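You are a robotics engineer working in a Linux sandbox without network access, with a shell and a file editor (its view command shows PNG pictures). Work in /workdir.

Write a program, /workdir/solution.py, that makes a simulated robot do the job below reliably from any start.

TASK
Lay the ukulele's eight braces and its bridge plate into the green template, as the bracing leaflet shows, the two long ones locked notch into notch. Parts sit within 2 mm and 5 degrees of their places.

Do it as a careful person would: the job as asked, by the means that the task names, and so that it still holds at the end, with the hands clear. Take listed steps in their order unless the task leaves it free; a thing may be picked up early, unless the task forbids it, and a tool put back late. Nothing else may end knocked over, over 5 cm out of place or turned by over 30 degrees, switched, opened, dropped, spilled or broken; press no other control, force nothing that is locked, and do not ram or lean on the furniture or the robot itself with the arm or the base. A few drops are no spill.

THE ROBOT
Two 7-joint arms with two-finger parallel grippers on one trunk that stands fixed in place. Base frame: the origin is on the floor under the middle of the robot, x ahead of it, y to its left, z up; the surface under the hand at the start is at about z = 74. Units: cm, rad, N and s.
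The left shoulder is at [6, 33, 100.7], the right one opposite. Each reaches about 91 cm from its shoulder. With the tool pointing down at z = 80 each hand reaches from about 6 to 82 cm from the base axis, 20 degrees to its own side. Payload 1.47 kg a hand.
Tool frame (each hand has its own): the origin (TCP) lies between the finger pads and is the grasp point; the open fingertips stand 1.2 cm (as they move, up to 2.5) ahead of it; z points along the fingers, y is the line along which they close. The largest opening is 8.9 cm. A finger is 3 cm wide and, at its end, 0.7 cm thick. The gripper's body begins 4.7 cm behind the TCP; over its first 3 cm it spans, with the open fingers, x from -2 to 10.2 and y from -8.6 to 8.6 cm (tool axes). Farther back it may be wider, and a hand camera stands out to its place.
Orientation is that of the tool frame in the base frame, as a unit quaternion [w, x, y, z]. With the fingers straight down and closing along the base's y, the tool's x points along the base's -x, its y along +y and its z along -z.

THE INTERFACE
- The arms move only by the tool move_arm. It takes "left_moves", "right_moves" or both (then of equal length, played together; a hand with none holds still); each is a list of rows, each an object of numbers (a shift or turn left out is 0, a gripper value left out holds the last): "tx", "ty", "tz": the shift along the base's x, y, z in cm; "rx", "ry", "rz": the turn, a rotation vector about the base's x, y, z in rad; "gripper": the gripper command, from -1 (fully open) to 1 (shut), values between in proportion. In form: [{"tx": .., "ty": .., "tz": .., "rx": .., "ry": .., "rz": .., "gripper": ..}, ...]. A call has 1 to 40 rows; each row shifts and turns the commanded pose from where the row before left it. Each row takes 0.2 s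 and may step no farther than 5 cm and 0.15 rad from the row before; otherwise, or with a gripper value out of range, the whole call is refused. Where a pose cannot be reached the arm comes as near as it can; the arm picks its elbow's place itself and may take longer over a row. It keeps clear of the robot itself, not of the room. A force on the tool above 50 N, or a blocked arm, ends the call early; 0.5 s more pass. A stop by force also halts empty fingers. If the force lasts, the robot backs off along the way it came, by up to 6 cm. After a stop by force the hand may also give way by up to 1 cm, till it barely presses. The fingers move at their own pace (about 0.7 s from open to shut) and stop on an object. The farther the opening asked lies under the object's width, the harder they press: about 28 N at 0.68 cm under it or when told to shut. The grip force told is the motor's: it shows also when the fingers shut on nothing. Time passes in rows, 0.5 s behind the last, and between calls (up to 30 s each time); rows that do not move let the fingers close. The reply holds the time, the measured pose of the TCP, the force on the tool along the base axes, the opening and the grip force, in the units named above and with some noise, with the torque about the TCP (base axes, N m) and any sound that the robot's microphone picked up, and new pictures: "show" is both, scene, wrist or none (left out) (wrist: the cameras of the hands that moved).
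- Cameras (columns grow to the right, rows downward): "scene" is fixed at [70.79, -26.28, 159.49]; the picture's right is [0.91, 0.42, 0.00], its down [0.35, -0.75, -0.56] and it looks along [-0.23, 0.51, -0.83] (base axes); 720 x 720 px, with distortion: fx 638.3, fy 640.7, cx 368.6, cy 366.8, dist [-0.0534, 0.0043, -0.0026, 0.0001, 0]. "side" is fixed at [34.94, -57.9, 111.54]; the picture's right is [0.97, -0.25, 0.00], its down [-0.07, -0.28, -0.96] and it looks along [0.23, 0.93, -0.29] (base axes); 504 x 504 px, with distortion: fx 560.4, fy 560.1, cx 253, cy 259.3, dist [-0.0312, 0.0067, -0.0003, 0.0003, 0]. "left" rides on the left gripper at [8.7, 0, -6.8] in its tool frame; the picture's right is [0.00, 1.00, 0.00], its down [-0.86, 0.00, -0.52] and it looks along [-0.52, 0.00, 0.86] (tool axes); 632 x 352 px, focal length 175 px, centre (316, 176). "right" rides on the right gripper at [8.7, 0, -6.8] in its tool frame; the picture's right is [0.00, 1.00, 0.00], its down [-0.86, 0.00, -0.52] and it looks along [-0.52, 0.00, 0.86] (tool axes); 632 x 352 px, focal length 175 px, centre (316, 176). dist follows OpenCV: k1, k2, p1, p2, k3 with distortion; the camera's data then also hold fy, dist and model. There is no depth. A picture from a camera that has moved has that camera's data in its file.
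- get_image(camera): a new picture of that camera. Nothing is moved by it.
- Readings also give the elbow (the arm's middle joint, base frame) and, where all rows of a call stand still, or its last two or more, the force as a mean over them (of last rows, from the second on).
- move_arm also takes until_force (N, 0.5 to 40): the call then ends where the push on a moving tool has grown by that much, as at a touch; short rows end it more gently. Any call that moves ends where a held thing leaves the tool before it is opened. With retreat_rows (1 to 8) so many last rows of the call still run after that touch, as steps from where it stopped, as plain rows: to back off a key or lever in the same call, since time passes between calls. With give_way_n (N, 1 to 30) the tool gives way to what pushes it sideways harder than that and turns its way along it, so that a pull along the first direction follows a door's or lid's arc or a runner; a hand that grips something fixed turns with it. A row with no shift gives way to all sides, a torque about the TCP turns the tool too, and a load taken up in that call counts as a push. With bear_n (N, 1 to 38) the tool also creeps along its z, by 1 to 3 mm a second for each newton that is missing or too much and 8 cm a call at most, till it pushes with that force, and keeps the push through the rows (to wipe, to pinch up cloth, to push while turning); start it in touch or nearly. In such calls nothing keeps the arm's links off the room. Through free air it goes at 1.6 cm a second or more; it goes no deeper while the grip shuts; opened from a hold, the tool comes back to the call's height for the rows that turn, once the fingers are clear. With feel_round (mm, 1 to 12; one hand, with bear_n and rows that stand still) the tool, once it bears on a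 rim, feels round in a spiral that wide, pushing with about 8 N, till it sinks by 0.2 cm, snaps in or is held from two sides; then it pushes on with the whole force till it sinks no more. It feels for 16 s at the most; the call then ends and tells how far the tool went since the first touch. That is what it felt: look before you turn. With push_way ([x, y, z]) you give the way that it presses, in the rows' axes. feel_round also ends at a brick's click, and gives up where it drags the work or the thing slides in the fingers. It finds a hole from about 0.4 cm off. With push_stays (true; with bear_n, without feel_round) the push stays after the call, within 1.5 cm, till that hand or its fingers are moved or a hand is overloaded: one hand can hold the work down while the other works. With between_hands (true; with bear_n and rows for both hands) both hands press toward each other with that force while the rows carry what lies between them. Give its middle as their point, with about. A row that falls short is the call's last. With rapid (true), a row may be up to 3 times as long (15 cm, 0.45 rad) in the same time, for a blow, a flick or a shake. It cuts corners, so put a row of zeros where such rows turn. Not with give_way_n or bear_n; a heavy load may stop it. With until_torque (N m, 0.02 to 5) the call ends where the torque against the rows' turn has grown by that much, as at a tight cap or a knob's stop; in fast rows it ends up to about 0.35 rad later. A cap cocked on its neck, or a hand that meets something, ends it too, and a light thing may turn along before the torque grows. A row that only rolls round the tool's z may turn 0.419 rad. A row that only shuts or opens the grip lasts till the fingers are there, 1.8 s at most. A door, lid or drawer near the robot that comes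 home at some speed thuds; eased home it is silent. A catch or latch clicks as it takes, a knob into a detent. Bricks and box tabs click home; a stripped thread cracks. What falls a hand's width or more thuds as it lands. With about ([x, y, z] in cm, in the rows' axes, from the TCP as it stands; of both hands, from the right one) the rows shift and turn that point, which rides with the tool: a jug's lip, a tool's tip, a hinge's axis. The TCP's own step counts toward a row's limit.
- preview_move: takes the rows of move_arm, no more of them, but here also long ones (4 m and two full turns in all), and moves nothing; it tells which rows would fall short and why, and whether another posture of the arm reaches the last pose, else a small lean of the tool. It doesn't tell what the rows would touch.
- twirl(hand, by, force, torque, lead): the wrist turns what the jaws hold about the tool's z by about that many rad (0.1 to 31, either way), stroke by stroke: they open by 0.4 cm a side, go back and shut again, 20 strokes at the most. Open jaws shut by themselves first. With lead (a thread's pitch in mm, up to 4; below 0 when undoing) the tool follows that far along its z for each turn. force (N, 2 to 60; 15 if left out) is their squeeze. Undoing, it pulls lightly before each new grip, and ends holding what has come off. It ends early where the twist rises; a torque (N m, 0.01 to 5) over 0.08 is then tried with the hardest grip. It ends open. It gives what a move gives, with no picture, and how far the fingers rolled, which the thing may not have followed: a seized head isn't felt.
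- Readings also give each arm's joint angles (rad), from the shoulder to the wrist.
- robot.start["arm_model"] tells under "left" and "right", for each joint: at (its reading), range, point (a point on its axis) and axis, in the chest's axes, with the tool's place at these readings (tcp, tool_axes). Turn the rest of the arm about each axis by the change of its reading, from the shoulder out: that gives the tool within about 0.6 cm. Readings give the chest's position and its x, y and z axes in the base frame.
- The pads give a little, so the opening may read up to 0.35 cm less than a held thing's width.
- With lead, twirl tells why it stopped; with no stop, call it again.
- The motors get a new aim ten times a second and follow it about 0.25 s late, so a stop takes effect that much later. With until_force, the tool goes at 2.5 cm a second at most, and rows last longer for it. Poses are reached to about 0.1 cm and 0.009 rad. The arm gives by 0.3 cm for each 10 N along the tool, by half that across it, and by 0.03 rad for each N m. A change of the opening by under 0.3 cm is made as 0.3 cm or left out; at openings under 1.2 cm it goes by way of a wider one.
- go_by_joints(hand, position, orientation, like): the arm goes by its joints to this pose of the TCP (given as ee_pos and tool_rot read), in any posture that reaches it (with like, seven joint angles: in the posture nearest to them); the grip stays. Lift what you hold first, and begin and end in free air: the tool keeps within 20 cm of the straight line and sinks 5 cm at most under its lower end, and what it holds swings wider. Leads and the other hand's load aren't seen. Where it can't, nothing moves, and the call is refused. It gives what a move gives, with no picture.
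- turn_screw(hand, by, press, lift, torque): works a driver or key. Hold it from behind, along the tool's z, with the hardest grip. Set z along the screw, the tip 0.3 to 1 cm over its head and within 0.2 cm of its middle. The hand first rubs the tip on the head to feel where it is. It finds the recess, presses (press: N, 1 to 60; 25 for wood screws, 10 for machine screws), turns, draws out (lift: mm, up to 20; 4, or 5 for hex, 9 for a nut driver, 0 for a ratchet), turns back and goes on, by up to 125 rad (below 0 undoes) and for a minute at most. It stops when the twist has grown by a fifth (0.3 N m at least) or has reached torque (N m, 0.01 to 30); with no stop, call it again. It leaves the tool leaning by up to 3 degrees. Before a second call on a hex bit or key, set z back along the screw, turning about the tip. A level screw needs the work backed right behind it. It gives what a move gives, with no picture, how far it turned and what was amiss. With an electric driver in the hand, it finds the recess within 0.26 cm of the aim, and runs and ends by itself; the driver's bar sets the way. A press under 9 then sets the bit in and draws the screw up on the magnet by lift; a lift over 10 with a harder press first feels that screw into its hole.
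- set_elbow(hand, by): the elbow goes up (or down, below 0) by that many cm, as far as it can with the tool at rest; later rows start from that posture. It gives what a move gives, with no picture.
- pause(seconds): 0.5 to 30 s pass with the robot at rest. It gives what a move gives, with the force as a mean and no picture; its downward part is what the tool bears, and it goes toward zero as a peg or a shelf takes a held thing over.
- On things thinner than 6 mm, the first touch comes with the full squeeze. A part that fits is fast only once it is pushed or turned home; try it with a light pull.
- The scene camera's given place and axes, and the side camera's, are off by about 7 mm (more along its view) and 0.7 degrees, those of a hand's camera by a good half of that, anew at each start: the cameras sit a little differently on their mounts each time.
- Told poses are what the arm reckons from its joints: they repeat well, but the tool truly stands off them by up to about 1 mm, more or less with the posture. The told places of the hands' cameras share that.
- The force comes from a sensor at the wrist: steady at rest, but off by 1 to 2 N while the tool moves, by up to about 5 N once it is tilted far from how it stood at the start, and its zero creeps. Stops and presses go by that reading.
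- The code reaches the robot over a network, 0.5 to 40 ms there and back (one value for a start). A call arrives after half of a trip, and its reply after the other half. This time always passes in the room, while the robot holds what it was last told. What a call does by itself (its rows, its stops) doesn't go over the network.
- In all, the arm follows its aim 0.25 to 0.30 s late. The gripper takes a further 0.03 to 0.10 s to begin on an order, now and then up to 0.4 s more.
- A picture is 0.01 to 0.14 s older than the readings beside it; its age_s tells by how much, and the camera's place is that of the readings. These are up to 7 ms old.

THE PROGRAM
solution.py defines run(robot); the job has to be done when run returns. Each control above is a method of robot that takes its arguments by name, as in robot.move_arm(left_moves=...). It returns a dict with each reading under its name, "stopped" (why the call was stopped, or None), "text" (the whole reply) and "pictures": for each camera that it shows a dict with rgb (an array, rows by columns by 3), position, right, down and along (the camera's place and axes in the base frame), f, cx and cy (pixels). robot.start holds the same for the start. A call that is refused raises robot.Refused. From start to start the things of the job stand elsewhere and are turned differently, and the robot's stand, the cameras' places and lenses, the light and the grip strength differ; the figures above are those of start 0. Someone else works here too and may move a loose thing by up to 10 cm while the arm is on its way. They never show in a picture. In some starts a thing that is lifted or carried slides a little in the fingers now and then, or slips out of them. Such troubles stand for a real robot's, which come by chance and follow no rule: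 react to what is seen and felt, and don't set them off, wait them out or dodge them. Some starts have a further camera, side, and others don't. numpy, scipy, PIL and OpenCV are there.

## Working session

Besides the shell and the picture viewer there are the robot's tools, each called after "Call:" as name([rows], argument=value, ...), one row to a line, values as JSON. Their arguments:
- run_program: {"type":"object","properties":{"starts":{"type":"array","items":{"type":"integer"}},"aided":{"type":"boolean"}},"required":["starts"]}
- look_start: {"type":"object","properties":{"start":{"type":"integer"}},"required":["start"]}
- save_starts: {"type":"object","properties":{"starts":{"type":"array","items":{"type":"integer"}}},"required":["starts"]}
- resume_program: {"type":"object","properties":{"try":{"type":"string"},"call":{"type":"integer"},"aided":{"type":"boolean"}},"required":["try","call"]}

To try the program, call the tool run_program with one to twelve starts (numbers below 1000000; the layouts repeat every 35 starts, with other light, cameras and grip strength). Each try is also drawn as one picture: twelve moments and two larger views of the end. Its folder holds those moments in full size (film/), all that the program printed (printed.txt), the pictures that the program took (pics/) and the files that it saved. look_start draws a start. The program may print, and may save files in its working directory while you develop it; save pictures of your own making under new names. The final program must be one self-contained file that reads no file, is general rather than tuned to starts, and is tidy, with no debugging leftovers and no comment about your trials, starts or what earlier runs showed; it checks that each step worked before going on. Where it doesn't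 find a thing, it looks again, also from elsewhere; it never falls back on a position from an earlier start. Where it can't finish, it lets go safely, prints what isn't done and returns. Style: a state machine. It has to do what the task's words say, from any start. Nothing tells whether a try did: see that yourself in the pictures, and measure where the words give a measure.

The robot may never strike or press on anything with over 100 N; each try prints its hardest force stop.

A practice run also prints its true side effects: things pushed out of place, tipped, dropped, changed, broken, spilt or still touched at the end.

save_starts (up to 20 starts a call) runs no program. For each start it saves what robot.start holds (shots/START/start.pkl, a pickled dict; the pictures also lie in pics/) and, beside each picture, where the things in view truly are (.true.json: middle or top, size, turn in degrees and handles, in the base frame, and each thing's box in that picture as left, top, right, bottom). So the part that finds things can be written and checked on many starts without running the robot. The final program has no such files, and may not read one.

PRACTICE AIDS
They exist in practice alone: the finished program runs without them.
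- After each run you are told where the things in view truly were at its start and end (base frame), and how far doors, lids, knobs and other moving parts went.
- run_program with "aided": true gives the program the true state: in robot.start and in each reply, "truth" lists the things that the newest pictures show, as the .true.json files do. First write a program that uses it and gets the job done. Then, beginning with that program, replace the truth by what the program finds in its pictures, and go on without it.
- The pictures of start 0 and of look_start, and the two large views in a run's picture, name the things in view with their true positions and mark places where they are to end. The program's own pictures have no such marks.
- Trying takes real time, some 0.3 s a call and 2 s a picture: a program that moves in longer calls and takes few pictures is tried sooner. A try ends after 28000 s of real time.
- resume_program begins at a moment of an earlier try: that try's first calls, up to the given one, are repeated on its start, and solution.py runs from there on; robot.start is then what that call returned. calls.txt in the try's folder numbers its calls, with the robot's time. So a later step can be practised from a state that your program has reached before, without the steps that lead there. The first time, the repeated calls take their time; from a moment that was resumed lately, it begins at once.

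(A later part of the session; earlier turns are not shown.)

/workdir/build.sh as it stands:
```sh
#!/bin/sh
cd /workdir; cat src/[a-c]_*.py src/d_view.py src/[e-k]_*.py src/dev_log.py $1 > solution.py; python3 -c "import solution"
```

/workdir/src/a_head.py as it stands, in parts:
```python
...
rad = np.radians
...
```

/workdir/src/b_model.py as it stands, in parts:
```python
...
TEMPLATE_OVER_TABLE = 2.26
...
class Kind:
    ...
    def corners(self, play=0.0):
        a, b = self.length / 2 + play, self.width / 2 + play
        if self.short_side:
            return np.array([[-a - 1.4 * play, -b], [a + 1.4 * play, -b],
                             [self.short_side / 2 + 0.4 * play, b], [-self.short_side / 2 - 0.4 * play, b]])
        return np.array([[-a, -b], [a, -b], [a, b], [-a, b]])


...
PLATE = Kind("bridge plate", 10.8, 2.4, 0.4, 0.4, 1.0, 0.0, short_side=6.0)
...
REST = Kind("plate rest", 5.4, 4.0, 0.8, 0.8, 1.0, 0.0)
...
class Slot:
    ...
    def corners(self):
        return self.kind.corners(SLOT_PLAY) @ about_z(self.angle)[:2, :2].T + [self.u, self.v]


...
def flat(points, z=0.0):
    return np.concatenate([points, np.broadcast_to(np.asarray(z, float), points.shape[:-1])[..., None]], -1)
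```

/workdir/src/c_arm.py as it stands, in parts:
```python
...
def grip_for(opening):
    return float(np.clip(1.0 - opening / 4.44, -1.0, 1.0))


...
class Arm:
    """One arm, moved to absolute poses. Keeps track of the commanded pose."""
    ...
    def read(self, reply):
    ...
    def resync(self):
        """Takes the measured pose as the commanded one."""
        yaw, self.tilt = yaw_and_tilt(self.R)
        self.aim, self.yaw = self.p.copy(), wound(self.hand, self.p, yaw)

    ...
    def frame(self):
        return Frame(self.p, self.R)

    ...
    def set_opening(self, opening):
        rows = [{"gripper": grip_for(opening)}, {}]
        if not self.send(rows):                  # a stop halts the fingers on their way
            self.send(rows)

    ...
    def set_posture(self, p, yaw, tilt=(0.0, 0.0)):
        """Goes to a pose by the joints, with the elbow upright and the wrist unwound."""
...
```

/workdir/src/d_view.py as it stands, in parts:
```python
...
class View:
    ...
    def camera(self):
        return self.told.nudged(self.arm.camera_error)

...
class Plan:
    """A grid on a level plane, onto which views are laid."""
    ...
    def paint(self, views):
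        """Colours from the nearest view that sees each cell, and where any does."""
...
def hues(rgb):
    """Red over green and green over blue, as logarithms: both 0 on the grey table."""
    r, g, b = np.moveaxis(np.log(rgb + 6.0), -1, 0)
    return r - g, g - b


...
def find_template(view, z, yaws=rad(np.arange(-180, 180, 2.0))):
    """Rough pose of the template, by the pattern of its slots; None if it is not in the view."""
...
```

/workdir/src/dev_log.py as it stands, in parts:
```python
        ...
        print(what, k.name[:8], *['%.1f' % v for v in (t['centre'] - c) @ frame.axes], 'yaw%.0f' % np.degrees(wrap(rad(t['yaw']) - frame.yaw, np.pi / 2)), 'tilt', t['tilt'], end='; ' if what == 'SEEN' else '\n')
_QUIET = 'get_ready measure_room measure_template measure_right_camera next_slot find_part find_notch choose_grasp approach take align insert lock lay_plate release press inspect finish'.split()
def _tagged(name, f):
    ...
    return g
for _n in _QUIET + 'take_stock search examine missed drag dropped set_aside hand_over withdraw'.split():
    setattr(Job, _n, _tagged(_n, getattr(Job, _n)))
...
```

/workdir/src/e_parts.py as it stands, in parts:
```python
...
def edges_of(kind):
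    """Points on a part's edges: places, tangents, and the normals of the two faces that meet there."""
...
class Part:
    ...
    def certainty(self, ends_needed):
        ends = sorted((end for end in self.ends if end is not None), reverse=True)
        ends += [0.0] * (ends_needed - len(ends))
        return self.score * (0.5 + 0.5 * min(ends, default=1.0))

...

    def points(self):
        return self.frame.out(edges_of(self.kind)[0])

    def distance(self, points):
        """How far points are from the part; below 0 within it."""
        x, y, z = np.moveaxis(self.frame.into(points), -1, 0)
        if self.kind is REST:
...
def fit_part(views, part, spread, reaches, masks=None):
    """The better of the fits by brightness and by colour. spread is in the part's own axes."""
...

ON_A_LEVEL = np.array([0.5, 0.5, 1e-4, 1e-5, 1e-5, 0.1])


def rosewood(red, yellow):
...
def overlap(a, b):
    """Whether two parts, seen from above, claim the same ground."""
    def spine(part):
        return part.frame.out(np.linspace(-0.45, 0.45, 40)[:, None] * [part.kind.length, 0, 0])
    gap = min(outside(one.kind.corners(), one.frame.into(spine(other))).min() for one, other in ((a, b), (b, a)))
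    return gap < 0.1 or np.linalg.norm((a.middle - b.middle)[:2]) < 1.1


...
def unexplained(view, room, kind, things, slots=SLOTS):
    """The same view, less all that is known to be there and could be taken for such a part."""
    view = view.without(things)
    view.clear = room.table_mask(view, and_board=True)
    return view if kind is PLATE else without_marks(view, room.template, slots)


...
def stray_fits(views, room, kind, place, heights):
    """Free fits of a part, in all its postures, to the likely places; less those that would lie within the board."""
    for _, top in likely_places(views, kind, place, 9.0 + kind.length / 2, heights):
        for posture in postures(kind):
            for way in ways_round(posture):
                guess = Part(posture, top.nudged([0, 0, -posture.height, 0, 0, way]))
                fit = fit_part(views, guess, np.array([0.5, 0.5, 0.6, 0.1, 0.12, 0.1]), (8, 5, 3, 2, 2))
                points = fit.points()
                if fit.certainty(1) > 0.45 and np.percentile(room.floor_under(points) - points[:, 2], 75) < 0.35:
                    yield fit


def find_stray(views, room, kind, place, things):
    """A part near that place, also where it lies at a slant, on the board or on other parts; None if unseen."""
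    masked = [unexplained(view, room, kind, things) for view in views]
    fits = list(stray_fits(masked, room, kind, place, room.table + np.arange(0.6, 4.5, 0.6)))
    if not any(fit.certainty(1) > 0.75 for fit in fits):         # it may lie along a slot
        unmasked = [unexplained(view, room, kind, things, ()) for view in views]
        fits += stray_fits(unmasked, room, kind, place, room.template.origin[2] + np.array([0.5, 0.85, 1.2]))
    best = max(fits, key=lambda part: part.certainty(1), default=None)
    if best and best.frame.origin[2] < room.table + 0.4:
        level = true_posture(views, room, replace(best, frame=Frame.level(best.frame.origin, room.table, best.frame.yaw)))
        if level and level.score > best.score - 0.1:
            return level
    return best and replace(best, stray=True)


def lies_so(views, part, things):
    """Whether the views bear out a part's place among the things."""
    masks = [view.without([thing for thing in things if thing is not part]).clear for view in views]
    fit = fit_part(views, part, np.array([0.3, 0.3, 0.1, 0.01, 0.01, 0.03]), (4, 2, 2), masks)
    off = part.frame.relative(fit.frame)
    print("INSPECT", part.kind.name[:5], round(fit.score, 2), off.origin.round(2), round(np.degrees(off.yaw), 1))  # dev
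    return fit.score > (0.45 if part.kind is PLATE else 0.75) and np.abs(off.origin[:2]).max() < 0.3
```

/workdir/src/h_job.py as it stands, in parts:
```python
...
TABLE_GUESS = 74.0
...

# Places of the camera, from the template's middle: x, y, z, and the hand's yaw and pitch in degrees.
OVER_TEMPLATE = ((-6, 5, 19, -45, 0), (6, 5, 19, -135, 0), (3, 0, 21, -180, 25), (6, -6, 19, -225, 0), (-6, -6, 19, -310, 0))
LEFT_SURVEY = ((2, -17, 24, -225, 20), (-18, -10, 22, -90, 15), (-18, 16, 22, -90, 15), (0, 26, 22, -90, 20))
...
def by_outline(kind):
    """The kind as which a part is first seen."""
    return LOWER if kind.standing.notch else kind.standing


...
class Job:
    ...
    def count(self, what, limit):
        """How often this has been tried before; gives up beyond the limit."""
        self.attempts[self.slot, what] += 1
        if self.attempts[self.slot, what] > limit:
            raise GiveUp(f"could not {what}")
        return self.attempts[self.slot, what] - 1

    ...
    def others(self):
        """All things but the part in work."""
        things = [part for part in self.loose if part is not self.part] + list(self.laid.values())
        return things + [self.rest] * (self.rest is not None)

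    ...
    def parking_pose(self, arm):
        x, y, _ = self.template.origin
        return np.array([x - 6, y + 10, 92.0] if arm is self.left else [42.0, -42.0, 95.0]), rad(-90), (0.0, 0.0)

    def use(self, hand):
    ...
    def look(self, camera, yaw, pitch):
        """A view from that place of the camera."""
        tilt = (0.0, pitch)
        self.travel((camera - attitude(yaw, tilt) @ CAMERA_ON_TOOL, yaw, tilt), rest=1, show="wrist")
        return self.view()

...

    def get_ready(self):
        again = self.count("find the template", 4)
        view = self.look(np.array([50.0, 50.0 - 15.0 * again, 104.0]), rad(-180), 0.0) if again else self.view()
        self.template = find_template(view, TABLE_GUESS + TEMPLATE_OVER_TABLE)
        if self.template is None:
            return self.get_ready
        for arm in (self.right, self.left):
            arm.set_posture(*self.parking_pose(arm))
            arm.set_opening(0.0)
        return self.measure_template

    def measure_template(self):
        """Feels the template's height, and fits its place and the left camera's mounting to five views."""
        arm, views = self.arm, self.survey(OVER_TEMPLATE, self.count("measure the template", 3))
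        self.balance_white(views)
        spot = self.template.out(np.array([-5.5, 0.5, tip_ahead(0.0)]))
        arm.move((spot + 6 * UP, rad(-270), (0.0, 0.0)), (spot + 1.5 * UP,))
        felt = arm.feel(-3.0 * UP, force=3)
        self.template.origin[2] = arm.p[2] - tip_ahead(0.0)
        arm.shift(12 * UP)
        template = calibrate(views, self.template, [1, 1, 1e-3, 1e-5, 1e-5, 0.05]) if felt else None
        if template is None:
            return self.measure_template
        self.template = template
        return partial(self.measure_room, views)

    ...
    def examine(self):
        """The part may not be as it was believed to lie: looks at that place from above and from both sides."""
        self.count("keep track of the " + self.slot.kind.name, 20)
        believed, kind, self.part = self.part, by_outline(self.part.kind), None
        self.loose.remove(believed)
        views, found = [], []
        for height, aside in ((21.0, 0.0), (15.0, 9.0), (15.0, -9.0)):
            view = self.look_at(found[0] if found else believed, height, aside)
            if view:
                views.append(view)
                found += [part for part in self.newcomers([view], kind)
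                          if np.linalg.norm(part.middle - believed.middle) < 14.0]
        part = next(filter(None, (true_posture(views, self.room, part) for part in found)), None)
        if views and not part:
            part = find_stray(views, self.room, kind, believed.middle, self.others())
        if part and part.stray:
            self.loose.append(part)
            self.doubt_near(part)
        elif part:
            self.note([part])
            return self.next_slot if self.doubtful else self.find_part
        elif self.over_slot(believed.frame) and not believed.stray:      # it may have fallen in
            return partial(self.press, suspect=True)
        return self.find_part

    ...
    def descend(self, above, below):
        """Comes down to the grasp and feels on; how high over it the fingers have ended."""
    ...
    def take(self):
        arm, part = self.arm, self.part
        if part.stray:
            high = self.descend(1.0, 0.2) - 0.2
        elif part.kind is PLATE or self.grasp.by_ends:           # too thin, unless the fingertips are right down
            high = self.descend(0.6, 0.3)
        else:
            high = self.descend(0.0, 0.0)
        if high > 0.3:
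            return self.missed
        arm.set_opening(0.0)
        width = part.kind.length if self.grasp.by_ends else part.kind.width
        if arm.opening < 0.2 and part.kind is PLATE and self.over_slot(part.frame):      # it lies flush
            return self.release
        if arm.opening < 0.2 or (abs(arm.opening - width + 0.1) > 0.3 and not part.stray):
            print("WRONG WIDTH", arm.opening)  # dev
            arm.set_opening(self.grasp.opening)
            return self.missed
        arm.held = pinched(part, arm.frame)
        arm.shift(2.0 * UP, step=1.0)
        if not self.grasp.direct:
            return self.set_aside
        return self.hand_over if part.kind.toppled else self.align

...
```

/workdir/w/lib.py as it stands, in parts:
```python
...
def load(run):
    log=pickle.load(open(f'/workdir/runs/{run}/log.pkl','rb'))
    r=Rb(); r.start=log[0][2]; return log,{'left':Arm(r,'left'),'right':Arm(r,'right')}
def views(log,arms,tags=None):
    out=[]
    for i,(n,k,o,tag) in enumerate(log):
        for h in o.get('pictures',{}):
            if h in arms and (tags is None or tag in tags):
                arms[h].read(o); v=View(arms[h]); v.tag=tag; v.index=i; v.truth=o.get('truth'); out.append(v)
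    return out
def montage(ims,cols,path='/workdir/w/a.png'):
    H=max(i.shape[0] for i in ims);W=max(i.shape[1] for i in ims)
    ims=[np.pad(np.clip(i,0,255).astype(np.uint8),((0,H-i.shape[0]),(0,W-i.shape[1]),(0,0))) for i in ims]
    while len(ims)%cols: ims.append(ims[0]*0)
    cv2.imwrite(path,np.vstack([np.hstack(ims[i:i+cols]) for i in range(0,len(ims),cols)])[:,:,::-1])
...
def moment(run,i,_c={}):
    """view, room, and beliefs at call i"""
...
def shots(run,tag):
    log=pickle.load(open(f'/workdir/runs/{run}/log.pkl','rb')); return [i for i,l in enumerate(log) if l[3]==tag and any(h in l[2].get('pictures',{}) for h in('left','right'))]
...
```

View /workdir/w/a.png

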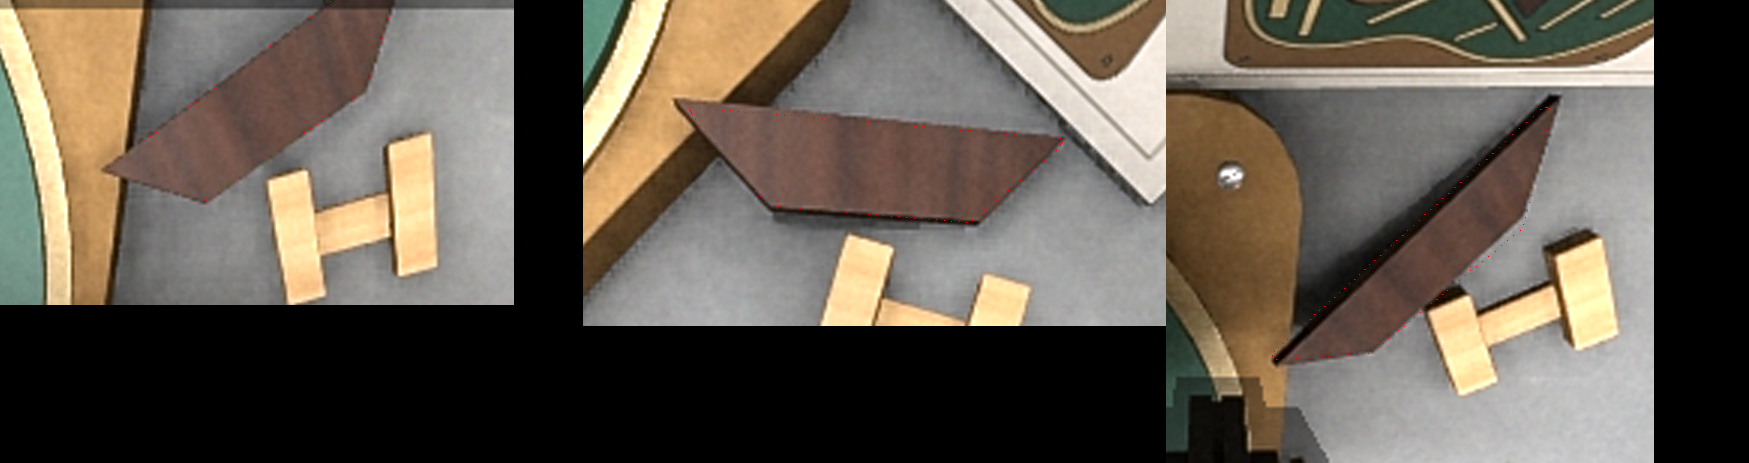

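```bash
cd /workdir; python3 - <<'E'
def rep(old,new):
    global s
    assert s.count(old)==1,old; s=s.replace(old,new)
p='src/e_parts.py'; s=open(p).read()
rep('''ON_A_LEVEL = np.array([0.5, 0.5, 1e-4, 1e-5, 1e-5, 0.1])
''','''ON_A_LEVEL = np.array([0.5, 0.5, 1e-4, 1e-5, 1e-5, 0.1])
ANY_WAY = np.array([0.5, 0.5, 0.6, 0.1, 0.12, 0.1])
''')
rep('''fit_part(views, guess, np.array([0.5, 0.5, 0.6, 0.1, 0.12, 0.1]), (8, 5, 3, 2, 2))''','''fit_part(views, guess, ANY_WAY, (8, 5, 3, 2, 2))''')
rep('''    def points(self):
        return self.frame.out(edges_of(self.kind)[0])
''','''    def points(self):
        return self.frame.out(edges_of(self.kind)[0])

    def highest_foot(self):
        return self.frame.out(flat(self.kind.corners()))[:, 2].max()
''')
rep('''    if best and best.frame.origin[2] < room.table + 0.4:
''','''    if best and best.highest_foot() < room.table + 0.6:
''')
rep('''def lies_so(''','''def level_or_propped(views, room, part, things):
    """The part as it was seen or, if the views together show it propped up on something, as they show it."""
    masked = [unexplained(view, room, part.kind, things) for view in views]
    fit = fit_part(masked, part, ANY_WAY, (8, 5, 3, 2, 2))
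    print("PROP %.2f %.2f" % (fit.highest_foot() - part.highest_foot(), fit.certainty(1)), end=" ")  # dev
    propped = len(views) > 1 and fit.certainty(1) > 0.5 and fit.highest_foot() > part.highest_foot() + 0.6
    return replace(fit, stray=True) if propped else part


def lies_so(''')
open(p,'w').write(s)
p='src/h_job.py'; s=open(p).read()
rep('''        if views and not part:
            part = find_stray(''','''        if part:
            part = level_or_propped(views, self.room, part, self.others())
        elif views:
            part = find_stray(''')
rep('''            high = self.descend(1.0, 0.2) - 0.2
''','''            high = self.descend(1.0, 0.6 if part.kind is PLATE else 0.2) - 0.2
''')
open(p,'w').write(s)
E
./build.sh; cat > w/q5.py <<'E'
exec(open('/workdir/w/lib.py').read())
import builtins
out=[]
print=lambda *a,**k: out.append(a[0]) if str(a[0]).startswith('PROP') else None
for run in sorted(os.path.basename(d) for p in sys.argv[1:] for d in glob.glob('/workdir/runs/'+p)):
    I=shots(run,'examine'); groups=[]
    for i in I:
        if groups and i-groups[-1][-1]<6 and len(groups[-1])<3: groups[-1].append(i)
        else: groups.append([i])
    line=[]
    for g in groups[:9]:
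        ms=[moment(run,i) for i in g]; m=ms[-1]; k=by_outline(m.slot.kind)
        if g[-1]+1>=len(m.log): continue
        p=moment(run,g[-1]+1).part
        if p is None or p.frame.axes[2,2]<0.99999 or by_outline(p.kind) is not k: continue
        T=[t for x in ms for t in x.reply.get('truth',[]) if k.name[-8:] in t['name']]
        t=min(T,key=lambda t:np.linalg.norm(p.middle-t['centre'])) if T else None
        things=m.loose+list(m.laid.values())+[m.rest]*bool(m.rest); things=[q for q in things if not overlap(q,p) or q.kind is REST]
        f=level_or_propped([x.view for x in ms],m.room,p,things)
        line.append('%s %s t%s%s'%(k.name[:3],out[-1][5:],t and t['tilt'],'*'*f.stray))
    if line: builtins.print(run[:3],run[9:],'; '.join(line))
E
python3 w/q5.py '025*' '026*' '027*'
```

```text
025 14 low 0.10 0.96 t0; low 0.05 0.93 t0; nec -0.06 1.00 t180; nec -0.05 1.00 t0; sho 0.00 1.00 t0
025 22 low 0.05 0.93 t0; lon 0.07 0.91 t0; sho 0.02 0.97 t0
025 23 low 0.04 0.89 t90; low 0.07 0.95 t0
025 24 low 0.01 0.94 t0; low 0.22 0.92 t0; tra 0.06 0.98 t0
025 25 nec 0.03 1.00 t0
025 26 tra -0.04 0.91 t90; tra -0.07 0.98 t0; fin 0.12 1.00 t0
025 5 nec 0.09 1.00 t0
025 7 nec -0.01 1.00 tNone; nec -0.03 1.00 t0
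026 0 fin 0.10 1.00 t0
026 18 low 0.22 0.75 t0; bri 0.10 0.92 t0
026 19 nec -0.00 0.94 t90; nec 0.08 1.00 t0
026 20 lon -0.06 0.92 t0
026 21 low -0.04 0.93 t90; low 0.27 0.48 t0; fin -0.01 0.97 t90; fin 0.05 1.00 t0
026 31 low 0.01 0.72 t180; low 0.07 0.72 t0
026 33 lon 0.12 0.94 t0
027 41 sho 0.07 0.89 t90; sho 0.02 1.00 t0; fin 0.10 1.00 t0
027 42 fin 0.06 1.00 t0
027 45 fin 0.14 1.00 t0
027 46 bri 1.77 0.79 t13*; bri 1.82 0.80 t14*; bri 1.83 0.81 t14*; bri 1.78 0.76 t14*; bri 1.88 0.83 t14*; bri 1.54 0.85 t14; bri 1.83 0.77 t13*; bri 1.84 0.80 t13*
```

```bash
cd /workdir; sed -i 's/best.highest_foot() < room.table + 0.6/best.highest_foot() < room.table + 0.5/; s/part.highest_foot() + 0.6/part.highest_foot() + 0.5/' src/e_parts.py; cat > src/x_drop2.py <<'E'
# experiment: let parts go somewhere on their way
import random as _rnd
_done = set()
_send = Arm.send
def _send2(self, rows, **options):
    job = self.robot.job
    if self.held and self.robot.tag in ('align', 'set_aside') and job.slot not in _done and len(rows) > 4:
        if not _done: _rnd.seed(int(job.template.origin[0] * 1e4))
        _done.add(job.slot)
        if _rnd.random() < 0.55:
            k = int(len(rows) * _rnd.uniform(0.05, 0.8)); held, self.held = self.held, None
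            rows = [dict(r) for r in rows[:k + 2]]; rows[k]['gripper'] = grip_for(self.opening + 1.0)
            _send(self, rows); self.held = held; self.resync()
            print('\nINJECT', [(t['centre'], t['yaw'], t['tilt']) for t in self.reply.get('truth', []) if t['name'] == held.kind.name])
            raise Slipped
    return _send(self, rows, **options)
Arm.send = _send2
E
./build.sh src/x_drop2.py
```

```text
(no output)
```

Call:
run_program(starts=[46,48,49,50,51,52,53,54], aided=true)

```text
start 46: the program ran to its end; ended at 1042 s after 553 calls; force stops 0; side effects: none; picture: runs/028_start46/film.png
truly, at the start (base frame, cm): lower cross brace middle [67.1, 62.8, 74.7], turned 0.0 degrees; upper cross brace middle [62.3, 59.2, 74.7], turned -4.0 degrees; transverse bar middle [53.8, 55.1, 74.8], turned 3.0 degrees; neck brace middle [60.6, 65.9, 74.4], turned -174.0 degrees; long tone bar middle [55.4, 7.7, 74.6], turned 16.0 degrees; short tone bar middle [41.9, 3.3, 74.6], turned -131.0 degrees; finger brace middle [56.3, -6.9, 74.5], turned 134.0 degrees; finger brace middle [44.8, 28.8, 74.5], turned 161.0 degrees; bridge plate middle [69.0, 2.7, 75.0], turned 28.0 degrees; white plug middle [52.0, -13.4, 74.5], turned 90.0 degrees; white plug middle [52.0, -17.6, 74.5], turned 90.0 degrees; plate rest middle [69.0, 2.7, 74.4], turned -62.0 degrees; white lead middle [62.0, -15.5, 74.2]; yellow plug middle [48.9, -27.0, 74.5], turned 0.0 degrees; yellow plug middle [53.1, -27.0, 74.5], turned 0.0 degrees
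truly, at the end (base frame, cm): lower cross brace middle [63.5, 29.3, 76.6], turned -45.0 degrees; upper cross brace middle [60.6, 29.2, 76.6], turned -135.0 degrees; transverse bar middle [62.1, 41.7, 76.6], turned 0.0 degrees; neck brace middle [62.1, 44.4, 76.2], turned 180.0 degrees; long tone bar middle [61.7, 19.7, 76.5], turned 166.0 degrees; short tone bar middle [61.5, 16.3, 76.4], turned -14.0 degrees; finger brace middle [69.4, 26.8, 76.4], turned -135.0 degrees; finger brace middle [54.6, 26.8, 76.3], turned -45.0 degrees; bridge plate middle [62.0, 24.9, 76.1], turned -90.0 degrees; yellow lead middle [51.0, -36.0, 74.2]; yellow plug middle [48.9, -27.0, 74.5], turned 0.0 degrees; yellow plug middle [53.1, -27.0, 74.5], turned 0.0 degrees; white plug middle [52.0, -17.6, 74.5], turned 90.0 degrees; bracing leaflet middle [85.6, 21.5, 87.3], turned -90.0 degrees; white plug middle [52.0, -13.4, 74.5], turned 90.0 degrees; white lead middle [62.0, -15.5, 74.2]

start 48: the program ran to its end; ended at 974 s after 484 calls; force stops 0; side effects: none; picture: runs/028_start48/film.png
truly, at the start (base frame, cm): lower cross brace middle [59.5, 66.3, 74.7], turned 179.0 degrees; upper cross brace middle [67.0, 60.2, 74.7], turned 11.0 degrees; transverse bar middle [61.2, 55.1, 74.8], turned 2.0 degrees; neck brace middle [63.3, 50.1, 74.4], turned -2.0 degrees; long tone bar middle [58.3, 5.6, 74.6], turned 23.0 degrees; short tone bar middle [48.1, -2.9, 74.6], turned -172.0 degrees; finger brace middle [64.3, -2.9, 74.5], turned 126.0 degrees; finger brace middle [37.5, 25.3, 74.5], turned -44.0 degrees; bridge plate middle [69.7, -2.0, 75.0], turned 10.0 degrees; white plug middle [52.0, -13.4, 74.5], turned 90.0 degrees; white plug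 middle [52.0, -17.6, 74.5], turned 90.0 degrees; white lead middle [62.0, -15.4, 74.2]; plate rest middle [69.7, -2.0, 74.4], turned -80.0 degrees; yellow plug middle [48.9, -26.9, 74.5], turned 0.0 degrees; yellow plug middle [53.1, -26.9, 74.5], turned 0.0 degrees
truly, at the end (base frame, cm): lower cross brace middle [63.4, 29.2, 76.6], turned -45.0 degrees; upper cross brace middle [60.6, 29.2, 76.6], turned -135.0 degrees; transverse bar middle [62.1, 41.7, 76.6], turned 0.0 degrees; neck brace middle [62.0, 44.5, 76.2], turned 0.0 degrees; long tone bar middle [61.7, 19.8, 76.5], turned 166.0 degrees; short tone bar middle [61.5, 16.4, 76.4], turned -14.0 degrees; finger brace middle [54.6, 26.9, 76.4], turned -45.0 degrees; finger brace middle [69.4, 26.9, 76.4], turned 45.0 degrees; bridge plate middle [62.0, 24.9, 76.1], turned -90.0 degrees; yellow lead middle [51.1, -36.0, 74.2]; yellow plug middle [48.9, -26.9, 74.5], turned 0.0 degrees; yellow plug middle [53.1, -26.9, 74.5], turned 0.0 degrees; bracing leaflet middle [85.6, 29.2, 87.3], turned -90.0 degrees; white plug middle [52.0, -17.6, 74.5], turned 90.0 degrees; white plug middle [52.0, -13.4, 74.5], turned 90.0 degrees; white lead middle [62.0, -15.4, 74.2]

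start 49: the program ran to its end; ended at 1207 s after 629 calls; force stops 0; side effects: none; picture: runs/028_start49/film.png
truly, at the start (base frame, cm): lower cross brace middle [59.1, 59.0, 74.7], turned -2.0 degrees; upper cross brace middle [65.3, 54.6, 74.7], turned 4.0 degrees; transverse bar middle [57.7, 50.6, 74.8], turned -2.0 degrees; neck brace middle [66.7, 46.2, 74.4], turned 165.0 degrees; long tone bar middle [50.4, -3.3, 74.6], turned -161.0 degrees; short tone bar middle [44.8, -8.9, 74.6], turned 9.0 degrees; finger brace middle [65.8, -6.1, 74.5], turned -36.0 degrees; finger brace middle [65.2, -10.4, 74.5], turned 142.0 degrees; bridge plate middle [74.7, -4.8, 75.0], turned 30.0 degrees; white plug middle [52.0, -18.4, 74.5], turned 90.0 degrees; white lead middle [62.0, -20.4, 74.2]; white plug middle [52.0, -22.6, 74.5], turned 90.0 degrees; plate rest middle [74.7, -4.8, 74.4], turned -60.0 degrees; yellow plug middle [53.1, -31.9, 74.5], turned 0.0 degrees; yellow plug middle [48.9, -31.9, 74.5], turned 0.0 degrees; yellow lead middle [51.1, -41.0, 74.2]
truly, at the end (base frame, cm): lower cross brace middle [63.4, 24.3, 76.6], turned -45.0 degrees; upper cross brace middle [60.6, 24.2, 76.6], turned -135.0 degrees; transverse bar middle [62.1, 36.8, 76.6], turned 0.0 degrees; neck brace middle [62.0, 39.5, 76.2], turned 180.0 degrees; long tone bar middle [61.7, 14.8, 76.5], turned -14.0 degrees; short tone bar middle [61.5, 11.4, 76.4], turned -14.0 degrees; finger brace middle [69.4, 21.9, 76.4], turned 45.0 degrees; finger brace middle [54.6, 21.9, 76.4], turned 135.0 degrees; bridge plate middle [62.1, 19.9, 76.1], turned -90.0 degrees; yellow lead middle [51.1, -41.0, 74.2]; yellow plug middle [48.9, -31.9,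 74.5], turned 0.0 degrees; yellow plug middle [53.1, -31.9, 74.5], turned 0.0 degrees; white plug middle [52.0, -22.6, 74.5], turned 90.0 degrees; bracing leaflet middle [86.0, 27.1, 87.3], turned -91.0 degrees; white plug middle [52.0, -18.4, 74.5], turned 90.0 degrees; white lead middle [62.0, -20.4, 74.2]

start 50: the program ran to its end; ended at 773 s after 407 calls; force stops 0; side effects: none; picture: runs/028_start50/film.png
truly, at the start (base frame, cm): lower cross brace middle [66.3, 58.8, 74.7], turned 11.0 degrees; upper cross brace middle [59.6, 54.1, 74.7], turned 3.0 degrees; transverse bar middle [58.0, 50.5, 74.8], turned -4.0 degrees; neck brace middle [67.5, 45.5, 74.4], turned 13.0 degrees; long tone bar middle [37.8, 4.5, 74.6], turned 104.0 degrees; short tone bar middle [44.7, 4.9, 74.6], turned 116.0 degrees; finger brace middle [72.1, 0.4, 74.5], turned -64.0 degrees; finger brace middle [77.5, -7.9, 74.5], turned -45.0 degrees; bridge plate middle [63.6, -2.2, 75.0], turned 28.0 degrees; plate rest middle [63.6, -2.2, 74.4], turned -62.0 degrees; white plug middle [52.0, -18.4, 74.5], turned 90.0 degrees; white plug middle [52.0, -22.6, 74.5], turned 90.0 degrees; white lead middle [62.0, -20.5, 74.2]
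truly, at the end (base frame, cm): lower cross brace middle [63.4, 24.2, 76.6], turned -45.0 degrees; upper cross brace middle [60.6, 24.2, 76.6], turned -135.0 degrees; transverse bar middle [62.1, 36.7, 76.6], turned 0.0 degrees; neck brace middle [62.1, 39.4, 76.2], turned 0.0 degrees; long tone bar middle [61.7, 14.7, 76.5], turned 166.0 degrees; short tone bar middle [61.5, 11.3, 76.4], turned 166.0 degrees; finger brace middle [69.4, 21.8, 76.4], turned 45.0 degrees; finger brace middle [54.6, 21.9, 76.4], turned -45.0 degrees; bridge plate middle [62.0, 19.9, 76.1], turned -90.0 degrees; yellow lead middle [51.0, -41.0, 74.2]; yellow plug middle [48.9, -32.0, 74.5], turned 0.0 degrees; yellow plug middle [53.1, -32.0, 74.5], turned 0.0 degrees; white plug middle [52.0, -22.6, 74.5], turned 90.0 degrees; white plug middle [52.0, -18.4, 74.5], turned 90.0 degrees; bracing leaflet middle [86.7, 24.4, 87.3], turned -90.0 degrees; white lead middle [62.0, -20.5, 74.2]

start 51: the program ran to its end; ended at 14 s after 7 calls; force stops 0; side effects: none; picture: runs/028_start51/film.png
truly, at the start (base frame, cm): lower cross brace middle [54.7, 60.5, 74.7], turned -3.0 degrees; upper cross brace middle [60.4, 54.7, 74.7], turned -2.0 degrees; transverse bar middle [57.4, 49.1, 74.8], turned -2.0 degrees; neck brace middle [72.9, 47.1, 74.4], turned -145.0 degrees; long tone bar middle [66.5, 4.2, 74.6], turned 174.0 degrees; short tone bar middle [56.9, -3.8, 74.6], turned -96.0 degrees; finger brace middle [40.3, 5.5, 74.5], turned -5.0 degrees; finger brace middle [47.1, -0.8, 74.5], turned -41.0 degrees; bridge plate middle [69.2, -6.0, 75.0], turned 10.0 degrees; white plug middle [52.0, -18.4, 74.5], turned 90.0 degrees; white plug middle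 [52.0, -22.6, 74.5], turned 90.0 degrees; white lead middle [62.0, -20.4, 74.2]; yellow plug middle [48.9, -31.9, 74.5], turned 0.0 degrees; plate rest middle [69.2, -6.0, 74.4], turned -80.0 degrees
truly, at the end (base frame, cm): lower cross brace middle [54.7, 60.5, 74.7], turned -3.0 degrees; upper cross brace middle [60.4, 54.7, 74.7], turned -2.0 degrees; transverse bar middle [57.4, 49.1, 74.8], turned -2.0 degrees; neck brace middle [72.9, 47.1, 74.4], turned -145.0 degrees; long tone bar middle [66.5, 4.2, 74.6], turned 174.0 degrees; short tone bar middle [56.9, -3.8, 74.6], turned -96.0 degrees; finger brace middle [40.3, 5.5, 74.5], turned -5.0 degrees; finger brace middle [47.1, -0.8, 74.5], turned -41.0 degrees; bridge plate middle [69.2, -6.0, 75.0], turned 10.0 degrees; white plug middle [52.0, -18.4, 74.5], turned 90.0 degrees; plate rest middle [69.2, -6.0, 74.4], turned -80.0 degrees; white plug middle [52.0, -22.6, 74.5], turned 90.0 degrees; white lead middle [62.0, -20.4, 74.2]; yellow plug middle [48.9, -31.9, 74.5], turned 0.0 degrees
Not done: could not find the template. Not laid: lower cross brace, upper cross brace, neck brace, transverse bar, bridge plate, long tone bar, short tone bar, finger brace, finger brace

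start 52: the program ran to its end; ended at 1907 s after 956 calls; force stops 0; side effects: none; picture: runs/028_start52/film.png
truly, at the start (base frame, cm): lower cross brace middle [58.8, 61.3, 74.7], turned 2.0 degrees; upper cross brace middle [53.0, 54.5, 74.7], turned 3.0 degrees; transverse bar middle [60.9, 51.4, 74.8], turned 0.0 degrees; neck brace middle [40.3, 41.2, 74.4], turned 179.0 degrees; long tone bar middle [38.3, 3.0, 74.6], turned -163.0 degrees; short tone bar middle [75.3, -6.6, 74.6], turned 82.0 degrees; finger brace middle [38.5, -4.8, 74.5], turned 33.0 degrees; finger brace middle [58.7, -13.1, 74.5], turned -105.0 degrees; bridge plate middle [62.1, -2.9, 75.0], turned 5.0 degrees; plate rest middle [62.1, -2.9, 74.4], turned -85.0 degrees; white plug middle [52.0, -18.4, 74.5], turned 90.0 degrees; white plug middle [52.0, -22.6, 74.5], turned 90.0 degrees; white lead middle [62.0, -20.5, 74.2]
truly, at the end (base frame, cm): lower cross brace middle [63.4, 24.2, 76.6], turned -45.0 degrees; upper cross brace middle [60.6, 24.2, 76.6], turned -135.0 degrees; transverse bar middle [62.1, 36.7, 76.6], turned 0.0 degrees; neck brace middle [62.1, 39.4, 76.2], turned 0.0 degrees; long tone bar middle [61.6, 14.7, 76.5], turned -14.0 degrees; short tone bar middle [61.4, 11.3, 76.4], turned 165.0 degrees; finger brace middle [69.4, 21.8, 76.4], turned -135.0 degrees; finger brace middle [54.6, 21.9, 76.4], turned -45.0 degrees; bridge plate middle [61.9, 19.9, 76.1], turned -90.0 degrees; yellow lead middle [51.0, -41.0, 74.2]; yellow plug middle [48.9, -32.0, 74.5], turned 0.0 degrees; yellow plug middle [53.1, -32.0, 74.5], turned 0.0 degrees; white plug middle [52.0, -22.6, 74.5], turned 90.0 degrees; white plug middle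 [51.9, -18.7, 74.5], turned 93.0 degrees; bracing leaflet middle [87.1, 25.8, 87.3], turned -89.0 degrees; white lead middle [62.0, -20.4, 74.2]

start 53: the program ran to its end; ended at 1038 s after 523 calls; force stops 0; side effects: none; picture: runs/028_start53/film.png
truly, at the start (base frame, cm): lower cross brace middle [67.3, 59.1, 74.7], turned -2.0 degrees; upper cross brace middle [61.9, 53.9, 74.7], turned 2.0 degrees; transverse bar middle [70.7, 49.6, 74.8], turned -5.0 degrees; neck brace middle [40.9, 41.2, 74.4], turned -45.0 degrees; long tone bar middle [65.1, -8.0, 74.6], turned 81.0 degrees; short tone bar middle [50.4, -3.3, 74.6], turned 12.0 degrees; finger brace middle [58.0, -12.7, 74.5], turned -179.0 degrees; finger brace middle [83.2, -5.7, 74.5], turned -131.0 degrees; bridge plate middle [72.6, 0.8, 75.0], turned -14.0 degrees; white plug middle [52.0, -18.4, 74.5], turned 90.0 degrees; white plug middle [52.0, -22.6, 74.5], turned 90.0 degrees; white lead middle [62.0, -20.4, 74.2]; yellow plug middle [48.9, -31.9, 74.5], turned 0.0 degrees; yellow plug middle [53.1, -31.9, 74.5], turned 0.0 degrees; plate rest middle [72.6, 0.8, 74.4], turned -104.0 degrees; yellow lead middle [51.1, -41.0, 74.2]
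truly, at the end (base frame, cm): lower cross brace middle [63.4, 24.2, 76.6], turned -45.0 degrees; upper cross brace middle [60.6, 24.2, 76.6], turned -135.0 degrees; transverse bar middle [62.0, 36.8, 76.6], turned 0.0 degrees; neck brace middle [62.1, 39.5, 76.2], turned 0.0 degrees; long tone bar middle [61.7, 14.7, 76.5], turned 166.0 degrees; short tone bar middle [61.5, 11.3, 76.4], turned 166.0 degrees; finger brace middle [69.4, 21.9, 76.4], turned -135.0 degrees; finger brace middle [54.6, 21.9, 76.4], turned -45.0 degrees; bridge plate middle [62.0, 19.9, 76.1], turned -90.0 degrees; yellow lead middle [51.1, -41.0, 74.2]; yellow plug middle [48.9, -31.9, 74.5], turned 0.0 degrees; yellow plug middle [53.1, -31.9, 74.5], turned 0.0 degrees; white plug middle [52.0, -22.6, 74.5], turned 90.0 degrees; white plug middle [52.0, -18.4, 74.5], turned 90.0 degrees; bracing leaflet middle [87.4, 19.4, 87.3], turned -89.0 degrees; white lead middle [62.0, -20.4, 74.2]

start 54: the program ran to its end; ended at 1112 s after 556 calls; force stops 0; side effects: none; picture: runs/028_start54/film.png
truly, at the start (base frame, cm): lower cross brace middle [49.5, 57.7, 74.7], turned -177.0 degrees; upper cross brace middle [62.9, 53.6, 74.7], turned 7.0 degrees; transverse bar middle [61.2, 46.9, 74.8], turned -10.0 degrees; neck brace middle [75.9, 60.5, 74.4], turned 168.0 degrees; long tone bar middle [42.8, 6.9, 74.6], turned 151.0 degrees; short tone bar middle [39.3, -7.3, 74.6], turned -29.0 degrees; finger brace middle [54.9, 1.2, 74.5], turned -113.0 degrees; finger brace middle [44.5, 1.0, 74.5], turned -174.0 degrees; bridge plate middle [69.4, -4.1, 75.0], turned -19.0 degrees; white plug middle [52.0, -18.4, 74.5], turned 90.0 degrees; white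 plug middle [52.0, -22.6, 74.5], turned 90.0 degrees; white lead middle [62.0, -20.4, 74.2]; yellow plug middle [48.9, -31.9, 74.5], turned 0.0 degrees
truly, at the end (base frame, cm): lower cross brace middle [63.4, 24.2, 76.6], turned -45.0 degrees; upper cross brace middle [60.6, 24.2, 76.6], turned -135.0 degrees; transverse bar middle [62.1, 36.8, 76.6], turned 0.0 degrees; neck brace middle [62.0, 39.4, 76.2], turned 180.0 degrees; long tone bar middle [61.7, 14.7, 76.5], turned 166.0 degrees; short tone bar middle [61.4, 11.3, 76.4], turned 166.0 degrees; finger brace middle [54.6, 21.9, 76.4], turned -45.0 degrees; finger brace middle [69.4, 21.8, 76.4], turned 45.0 degrees; bridge plate middle [62.0, 19.9, 76.1], turned -90.0 degrees; yellow lead middle [51.1, -41.0, 74.2]; yellow plug middle [48.9, -31.9, 74.5], turned 0.0 degrees; yellow plug middle [53.1, -31.9, 74.5], turned 0.0 degrees; white plug middle [52.0, -22.6, 74.5], turned 90.0 degrees; white plug middle [52.0, -18.4, 74.5], turned 90.0 degrees; bracing leaflet middle [87.8, 24.2, 87.3], turned -90.0 degrees; white lead middle [62.0, -20.4, 74.2]
```

```bash
cd /workdir; ls shots | wc -l; python3 - <<'E'
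exec(open('/workdir/w/lib.py').read())
log,A=load('028_start51'); V=[v for v in views(log,A) if v.arm.hand=='left']
for v in V:
    plan=Plan(20,100,-30,70,76.26,.25); c,seen=plan.paint([v]); r,y=hues(c)
    f=lambda x,yy: (lambda i,j:(c[j,i].round(),round(float(r[j,i]),2),round(float(y[j,i]),2)))(int((x-20)/.25),int((yy+30)/.25))
    print(v.index,v.camera.origin.round(),'green',f(57,17),f(66,33),'slot',f(62,39.4),'table',f(42,40))
montage([v.raw for v in V[:4]],2)
E
```

```text
35
0 [ 23.  37. 107.] green (array([0., 0., 0.], dtype=float32), 0.0, 0.0) (array([63., 80., 56.], dtype=float32), -0.23, 0.33) slot (array([182., 160., 110.], dtype=float32), 0.13, 0.36) table (array([112., 111.,  98.], dtype=float32), 0.0, 0.12)
3 [ 50.  35. 104.] green (array([0., 0., 0.], dtype=float32), 0.0, 0.0) (array([0., 0., 0.], dtype=float32), 0.0, 0.0) slot (array([0., 0., 0.], dtype=float32), 0.0, 0.0) table (array([59., 57., 48.], dtype=float32), 0.03, 0.17)
4 [ 50.  20. 104.] green (array([0., 0., 0.], dtype=float32), 0.0, 0.0) (array([0., 0., 0.], dtype=float32), 0.0, 0.0) slot (array([0., 0., 0.], dtype=float32), 0.0, 0.0) table (array([109., 109.,  94.], dtype=float32), 0.0, 0.14)
7 [ 50.   8. 104.] green (array([0., 0., 0.], dtype=float32), 0.0, 0.0) (array([0., 0., 0.], dtype=float32), 0.0, 0.0) slot (array([0., 0., 0.], dtype=float32), 0.0, 0.0) table (array([122., 120., 105.], dtype=float32), 0.01, 0.12)
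```

View /workdir/w/a.png

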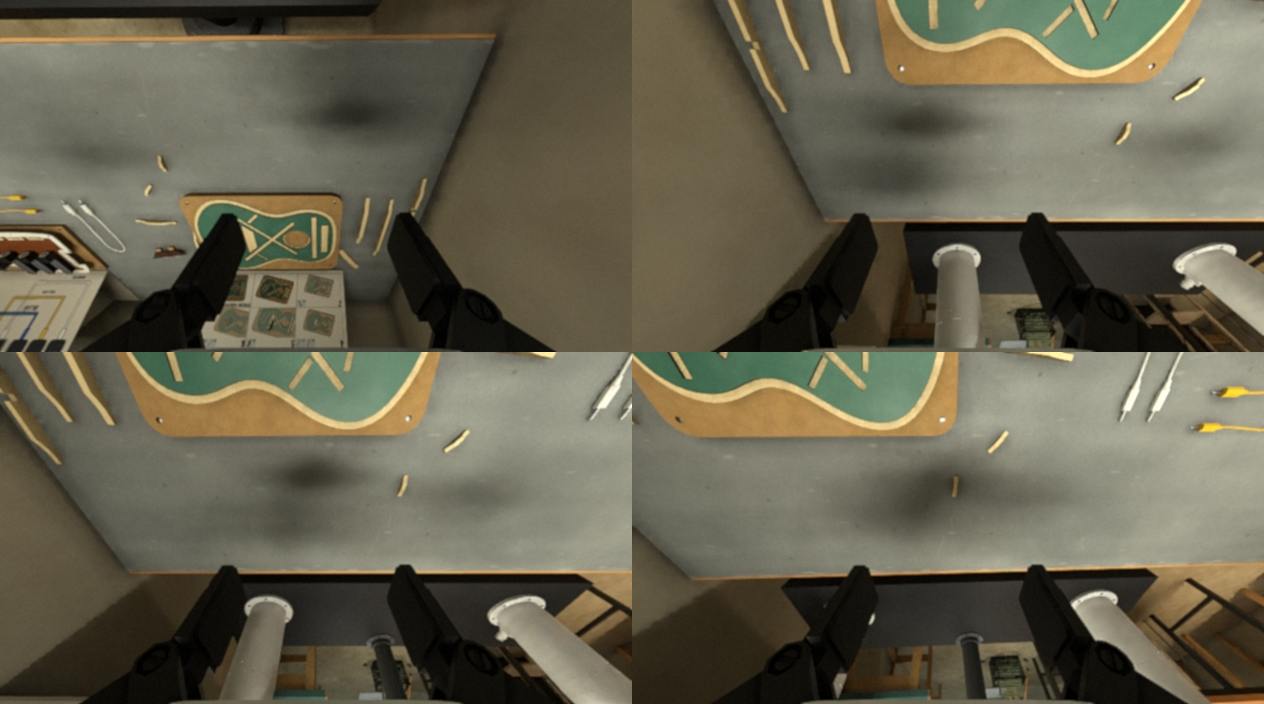

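```bash
cd /workdir; python3 - <<'E'
def rep(old,new):
    global s
    assert s.count(old)==1,old; s=s.replace(old,new)
p='src/h_job.py'; s=open(p).read()
old=s[s.index("    def get_ready(self):"):s.index("    def measure_template(self):")]
rep(old,'''    def get_ready(self):
        for arm, pose in ((self.right, RIGHT_PARKED), (self.left, LEFT_READY)):
            arm.set_posture(*pose)
            arm.set_opening(0.0)
        return self.locate_template

    def locate_template(self):
        camera = FIRST_LOOKS[self.count("find the template", len(FIRST_LOOKS))]
        self.template = find_template(self.look(np.array(camera), rad(-180), 0.0), TABLE_GUESS + TEMPLATE_OVER_TABLE)
        return self.measure_template if self.template else self.locate_template

''')
rep('''        return np.array([x - 6, y + 10, 92.0] if arm is self.left else [42.0, -42.0, 95.0]), rad(-90), (0.0, 0.0)
''','''        return (np.array([x - 6, y + 10, 92.0]), rad(-90), (0.0, 0.0)) if arm is self.left else RIGHT_PARKED
''')
rep('''
# Places of the camera, from''','''
# Poses of the hands, and places of the camera that looks for the template, in the base frame.
RIGHT_PARKED = (np.array([42.0, -42.0, 95.0]), rad(-90), (0.0, 0.0))
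LEFT_READY = (np.array([52.0, 30.0, 97.0]), rad(-180), (0.0, 0.0))
FIRST_LOOKS = ((70.0, 28.0, 102.0), (68.0, 40.0, 99.0), (68.0, 15.0, 99.0), (58.0, 28.0, 105.0))

# Places of the camera, from''')
open(p,'w').write(s)
p='src/dev_log.py'; s=open(p).read()
rep("'get_ready measure_room","'get_ready locate_template take_stock measure_room"); rep("'take_stock search","'search")
open(p,'w').write(s)
E
./build.sh; python3 w/sum.py 028 400 | grep -c .; python3 w/sum.py 028 400 | grep "==\|<miss>\|search\|withdraw\|STOP\|NOT ARR\|MET False\|REFUSED\|drag" | cut -c1-170 | head -70
```

```text
177
== 028_start46 BAD [('finger brace', ([54.6, 26.8, 76.3], -45.0, 180))]
> 104 withdraw upper cros  <set_> aside [0.04 0.01 0.47]  <set_> aside [-0.06  0.04  0.46] PRESS -0.05
> 151 drag neck brace down [ 0.04 -0.24 -0.12] N8.7 n7.6 n7.9 DRAG [-2.2 -3.3  0. ] [-2.  -2.9 -0.1] [1.16 2.25 7.9 ]
STOP 372 align row 4 (left hand): the held thing left the tool
SEEN finger b -2.5 7.0 1.1 yaw-43 tilt 180; down [ 0.09 -0.01  1.79]  <miss> 
> 470 search None 
down [0.11 0.11 0.41] STOP 501 release row 3 (left hand): the held thing left the tool
== 028_start48 BAD [('bridge plate', ([62.0, 24.9, 76.1], -90.0, 180))]
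> 88 drag neck brace N9.5 n9.4 DRAG [0.4 0.9 0. ] [ 0.5  0.7 -0.1] [-1.61 -3.37  9.41]
SEEN finger b -8.4 -5.4 3.4 yaw-33 tilt 0; down [ 0.15 -0.05  0.7 ]  <miss> 
SEEN finger b -8.0 10.4 -7.3 yaw-42 tilt 0; down [ 0.06 -0.07  1.19]  <miss> 
SEEN finger b -11.5 -1.2 1.8 yaw33 tilt 0; down [-0.    0.07  0.56]  <miss> 
> 372 search None 
> 396 search None 
== 028_start49 ALL SEATED
 <miss> 
== 028_start50 ALL SEATED
SEEN bridge p 0.1 -0.1 0.1 yaw2 tilt 18; down [ 0.12 -0.04  0.62]  <miss> 
SEEN bridge p 0.0 -0.1 0.1 yaw2 tilt 18; down [-0.05 -0.02  0.65]  <miss> 
SEEN bridge p -0.0 -0.1 0.2 yaw2 tilt 18; down [-0.06  0.07  0.71]  <miss> 
SEEN bridge p -0.1 0.1 -0.0 yaw2 tilt 18; down [-0.03  0.12  0.54]  <miss> 
down [0.05 0.01 0.9 ]  <miss> 
down [-0.02  0.14  0.9 ]  <miss> Traceback (most recent call last):
  File "/workdir/w/sum.py", line 14, in <module>
    t=open(d+'/dev.txt').read(); print('==',d.split('/')[-1],verdict(d))
                                                             ~~~~~~~^^^
  File "/workdir/w/sum.py", line 5, in verdict
    log=pickle.load(open(d+'/log.pkl','rb')); S=pickle.load(open(d+'/snap.pkl','rb')); dy=5*(S[max(S)]['template'][0][1]>28); bad=[]
                                                                                             ~~~~~~~~~~~~~~~~~~~~~^^^
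TypeError: 'NoneType' object is not subscriptable
Traceback (most recent call last):
  File "/workdir/w/sum.py", line 14, in <module>
    t=open(d+'/dev.txt').read(); print('==',d.split('/')[-1],verdict(d))
                                                             ~~~~~~~^^^
  File "/workdir/w/sum.py", line 5, in verdict
    log=pickle.load(open(d+'/log.pkl','rb')); S=pickle.load(open(d+'/snap.pkl','rb')); dy=5*(S[max(S)]['template'][0][1]>28); bad=[]
                                                                                             ~~~~~~~~~~~~~~~~~~~~~^^^
TypeError: 'NoneType' object is not subscriptable
```

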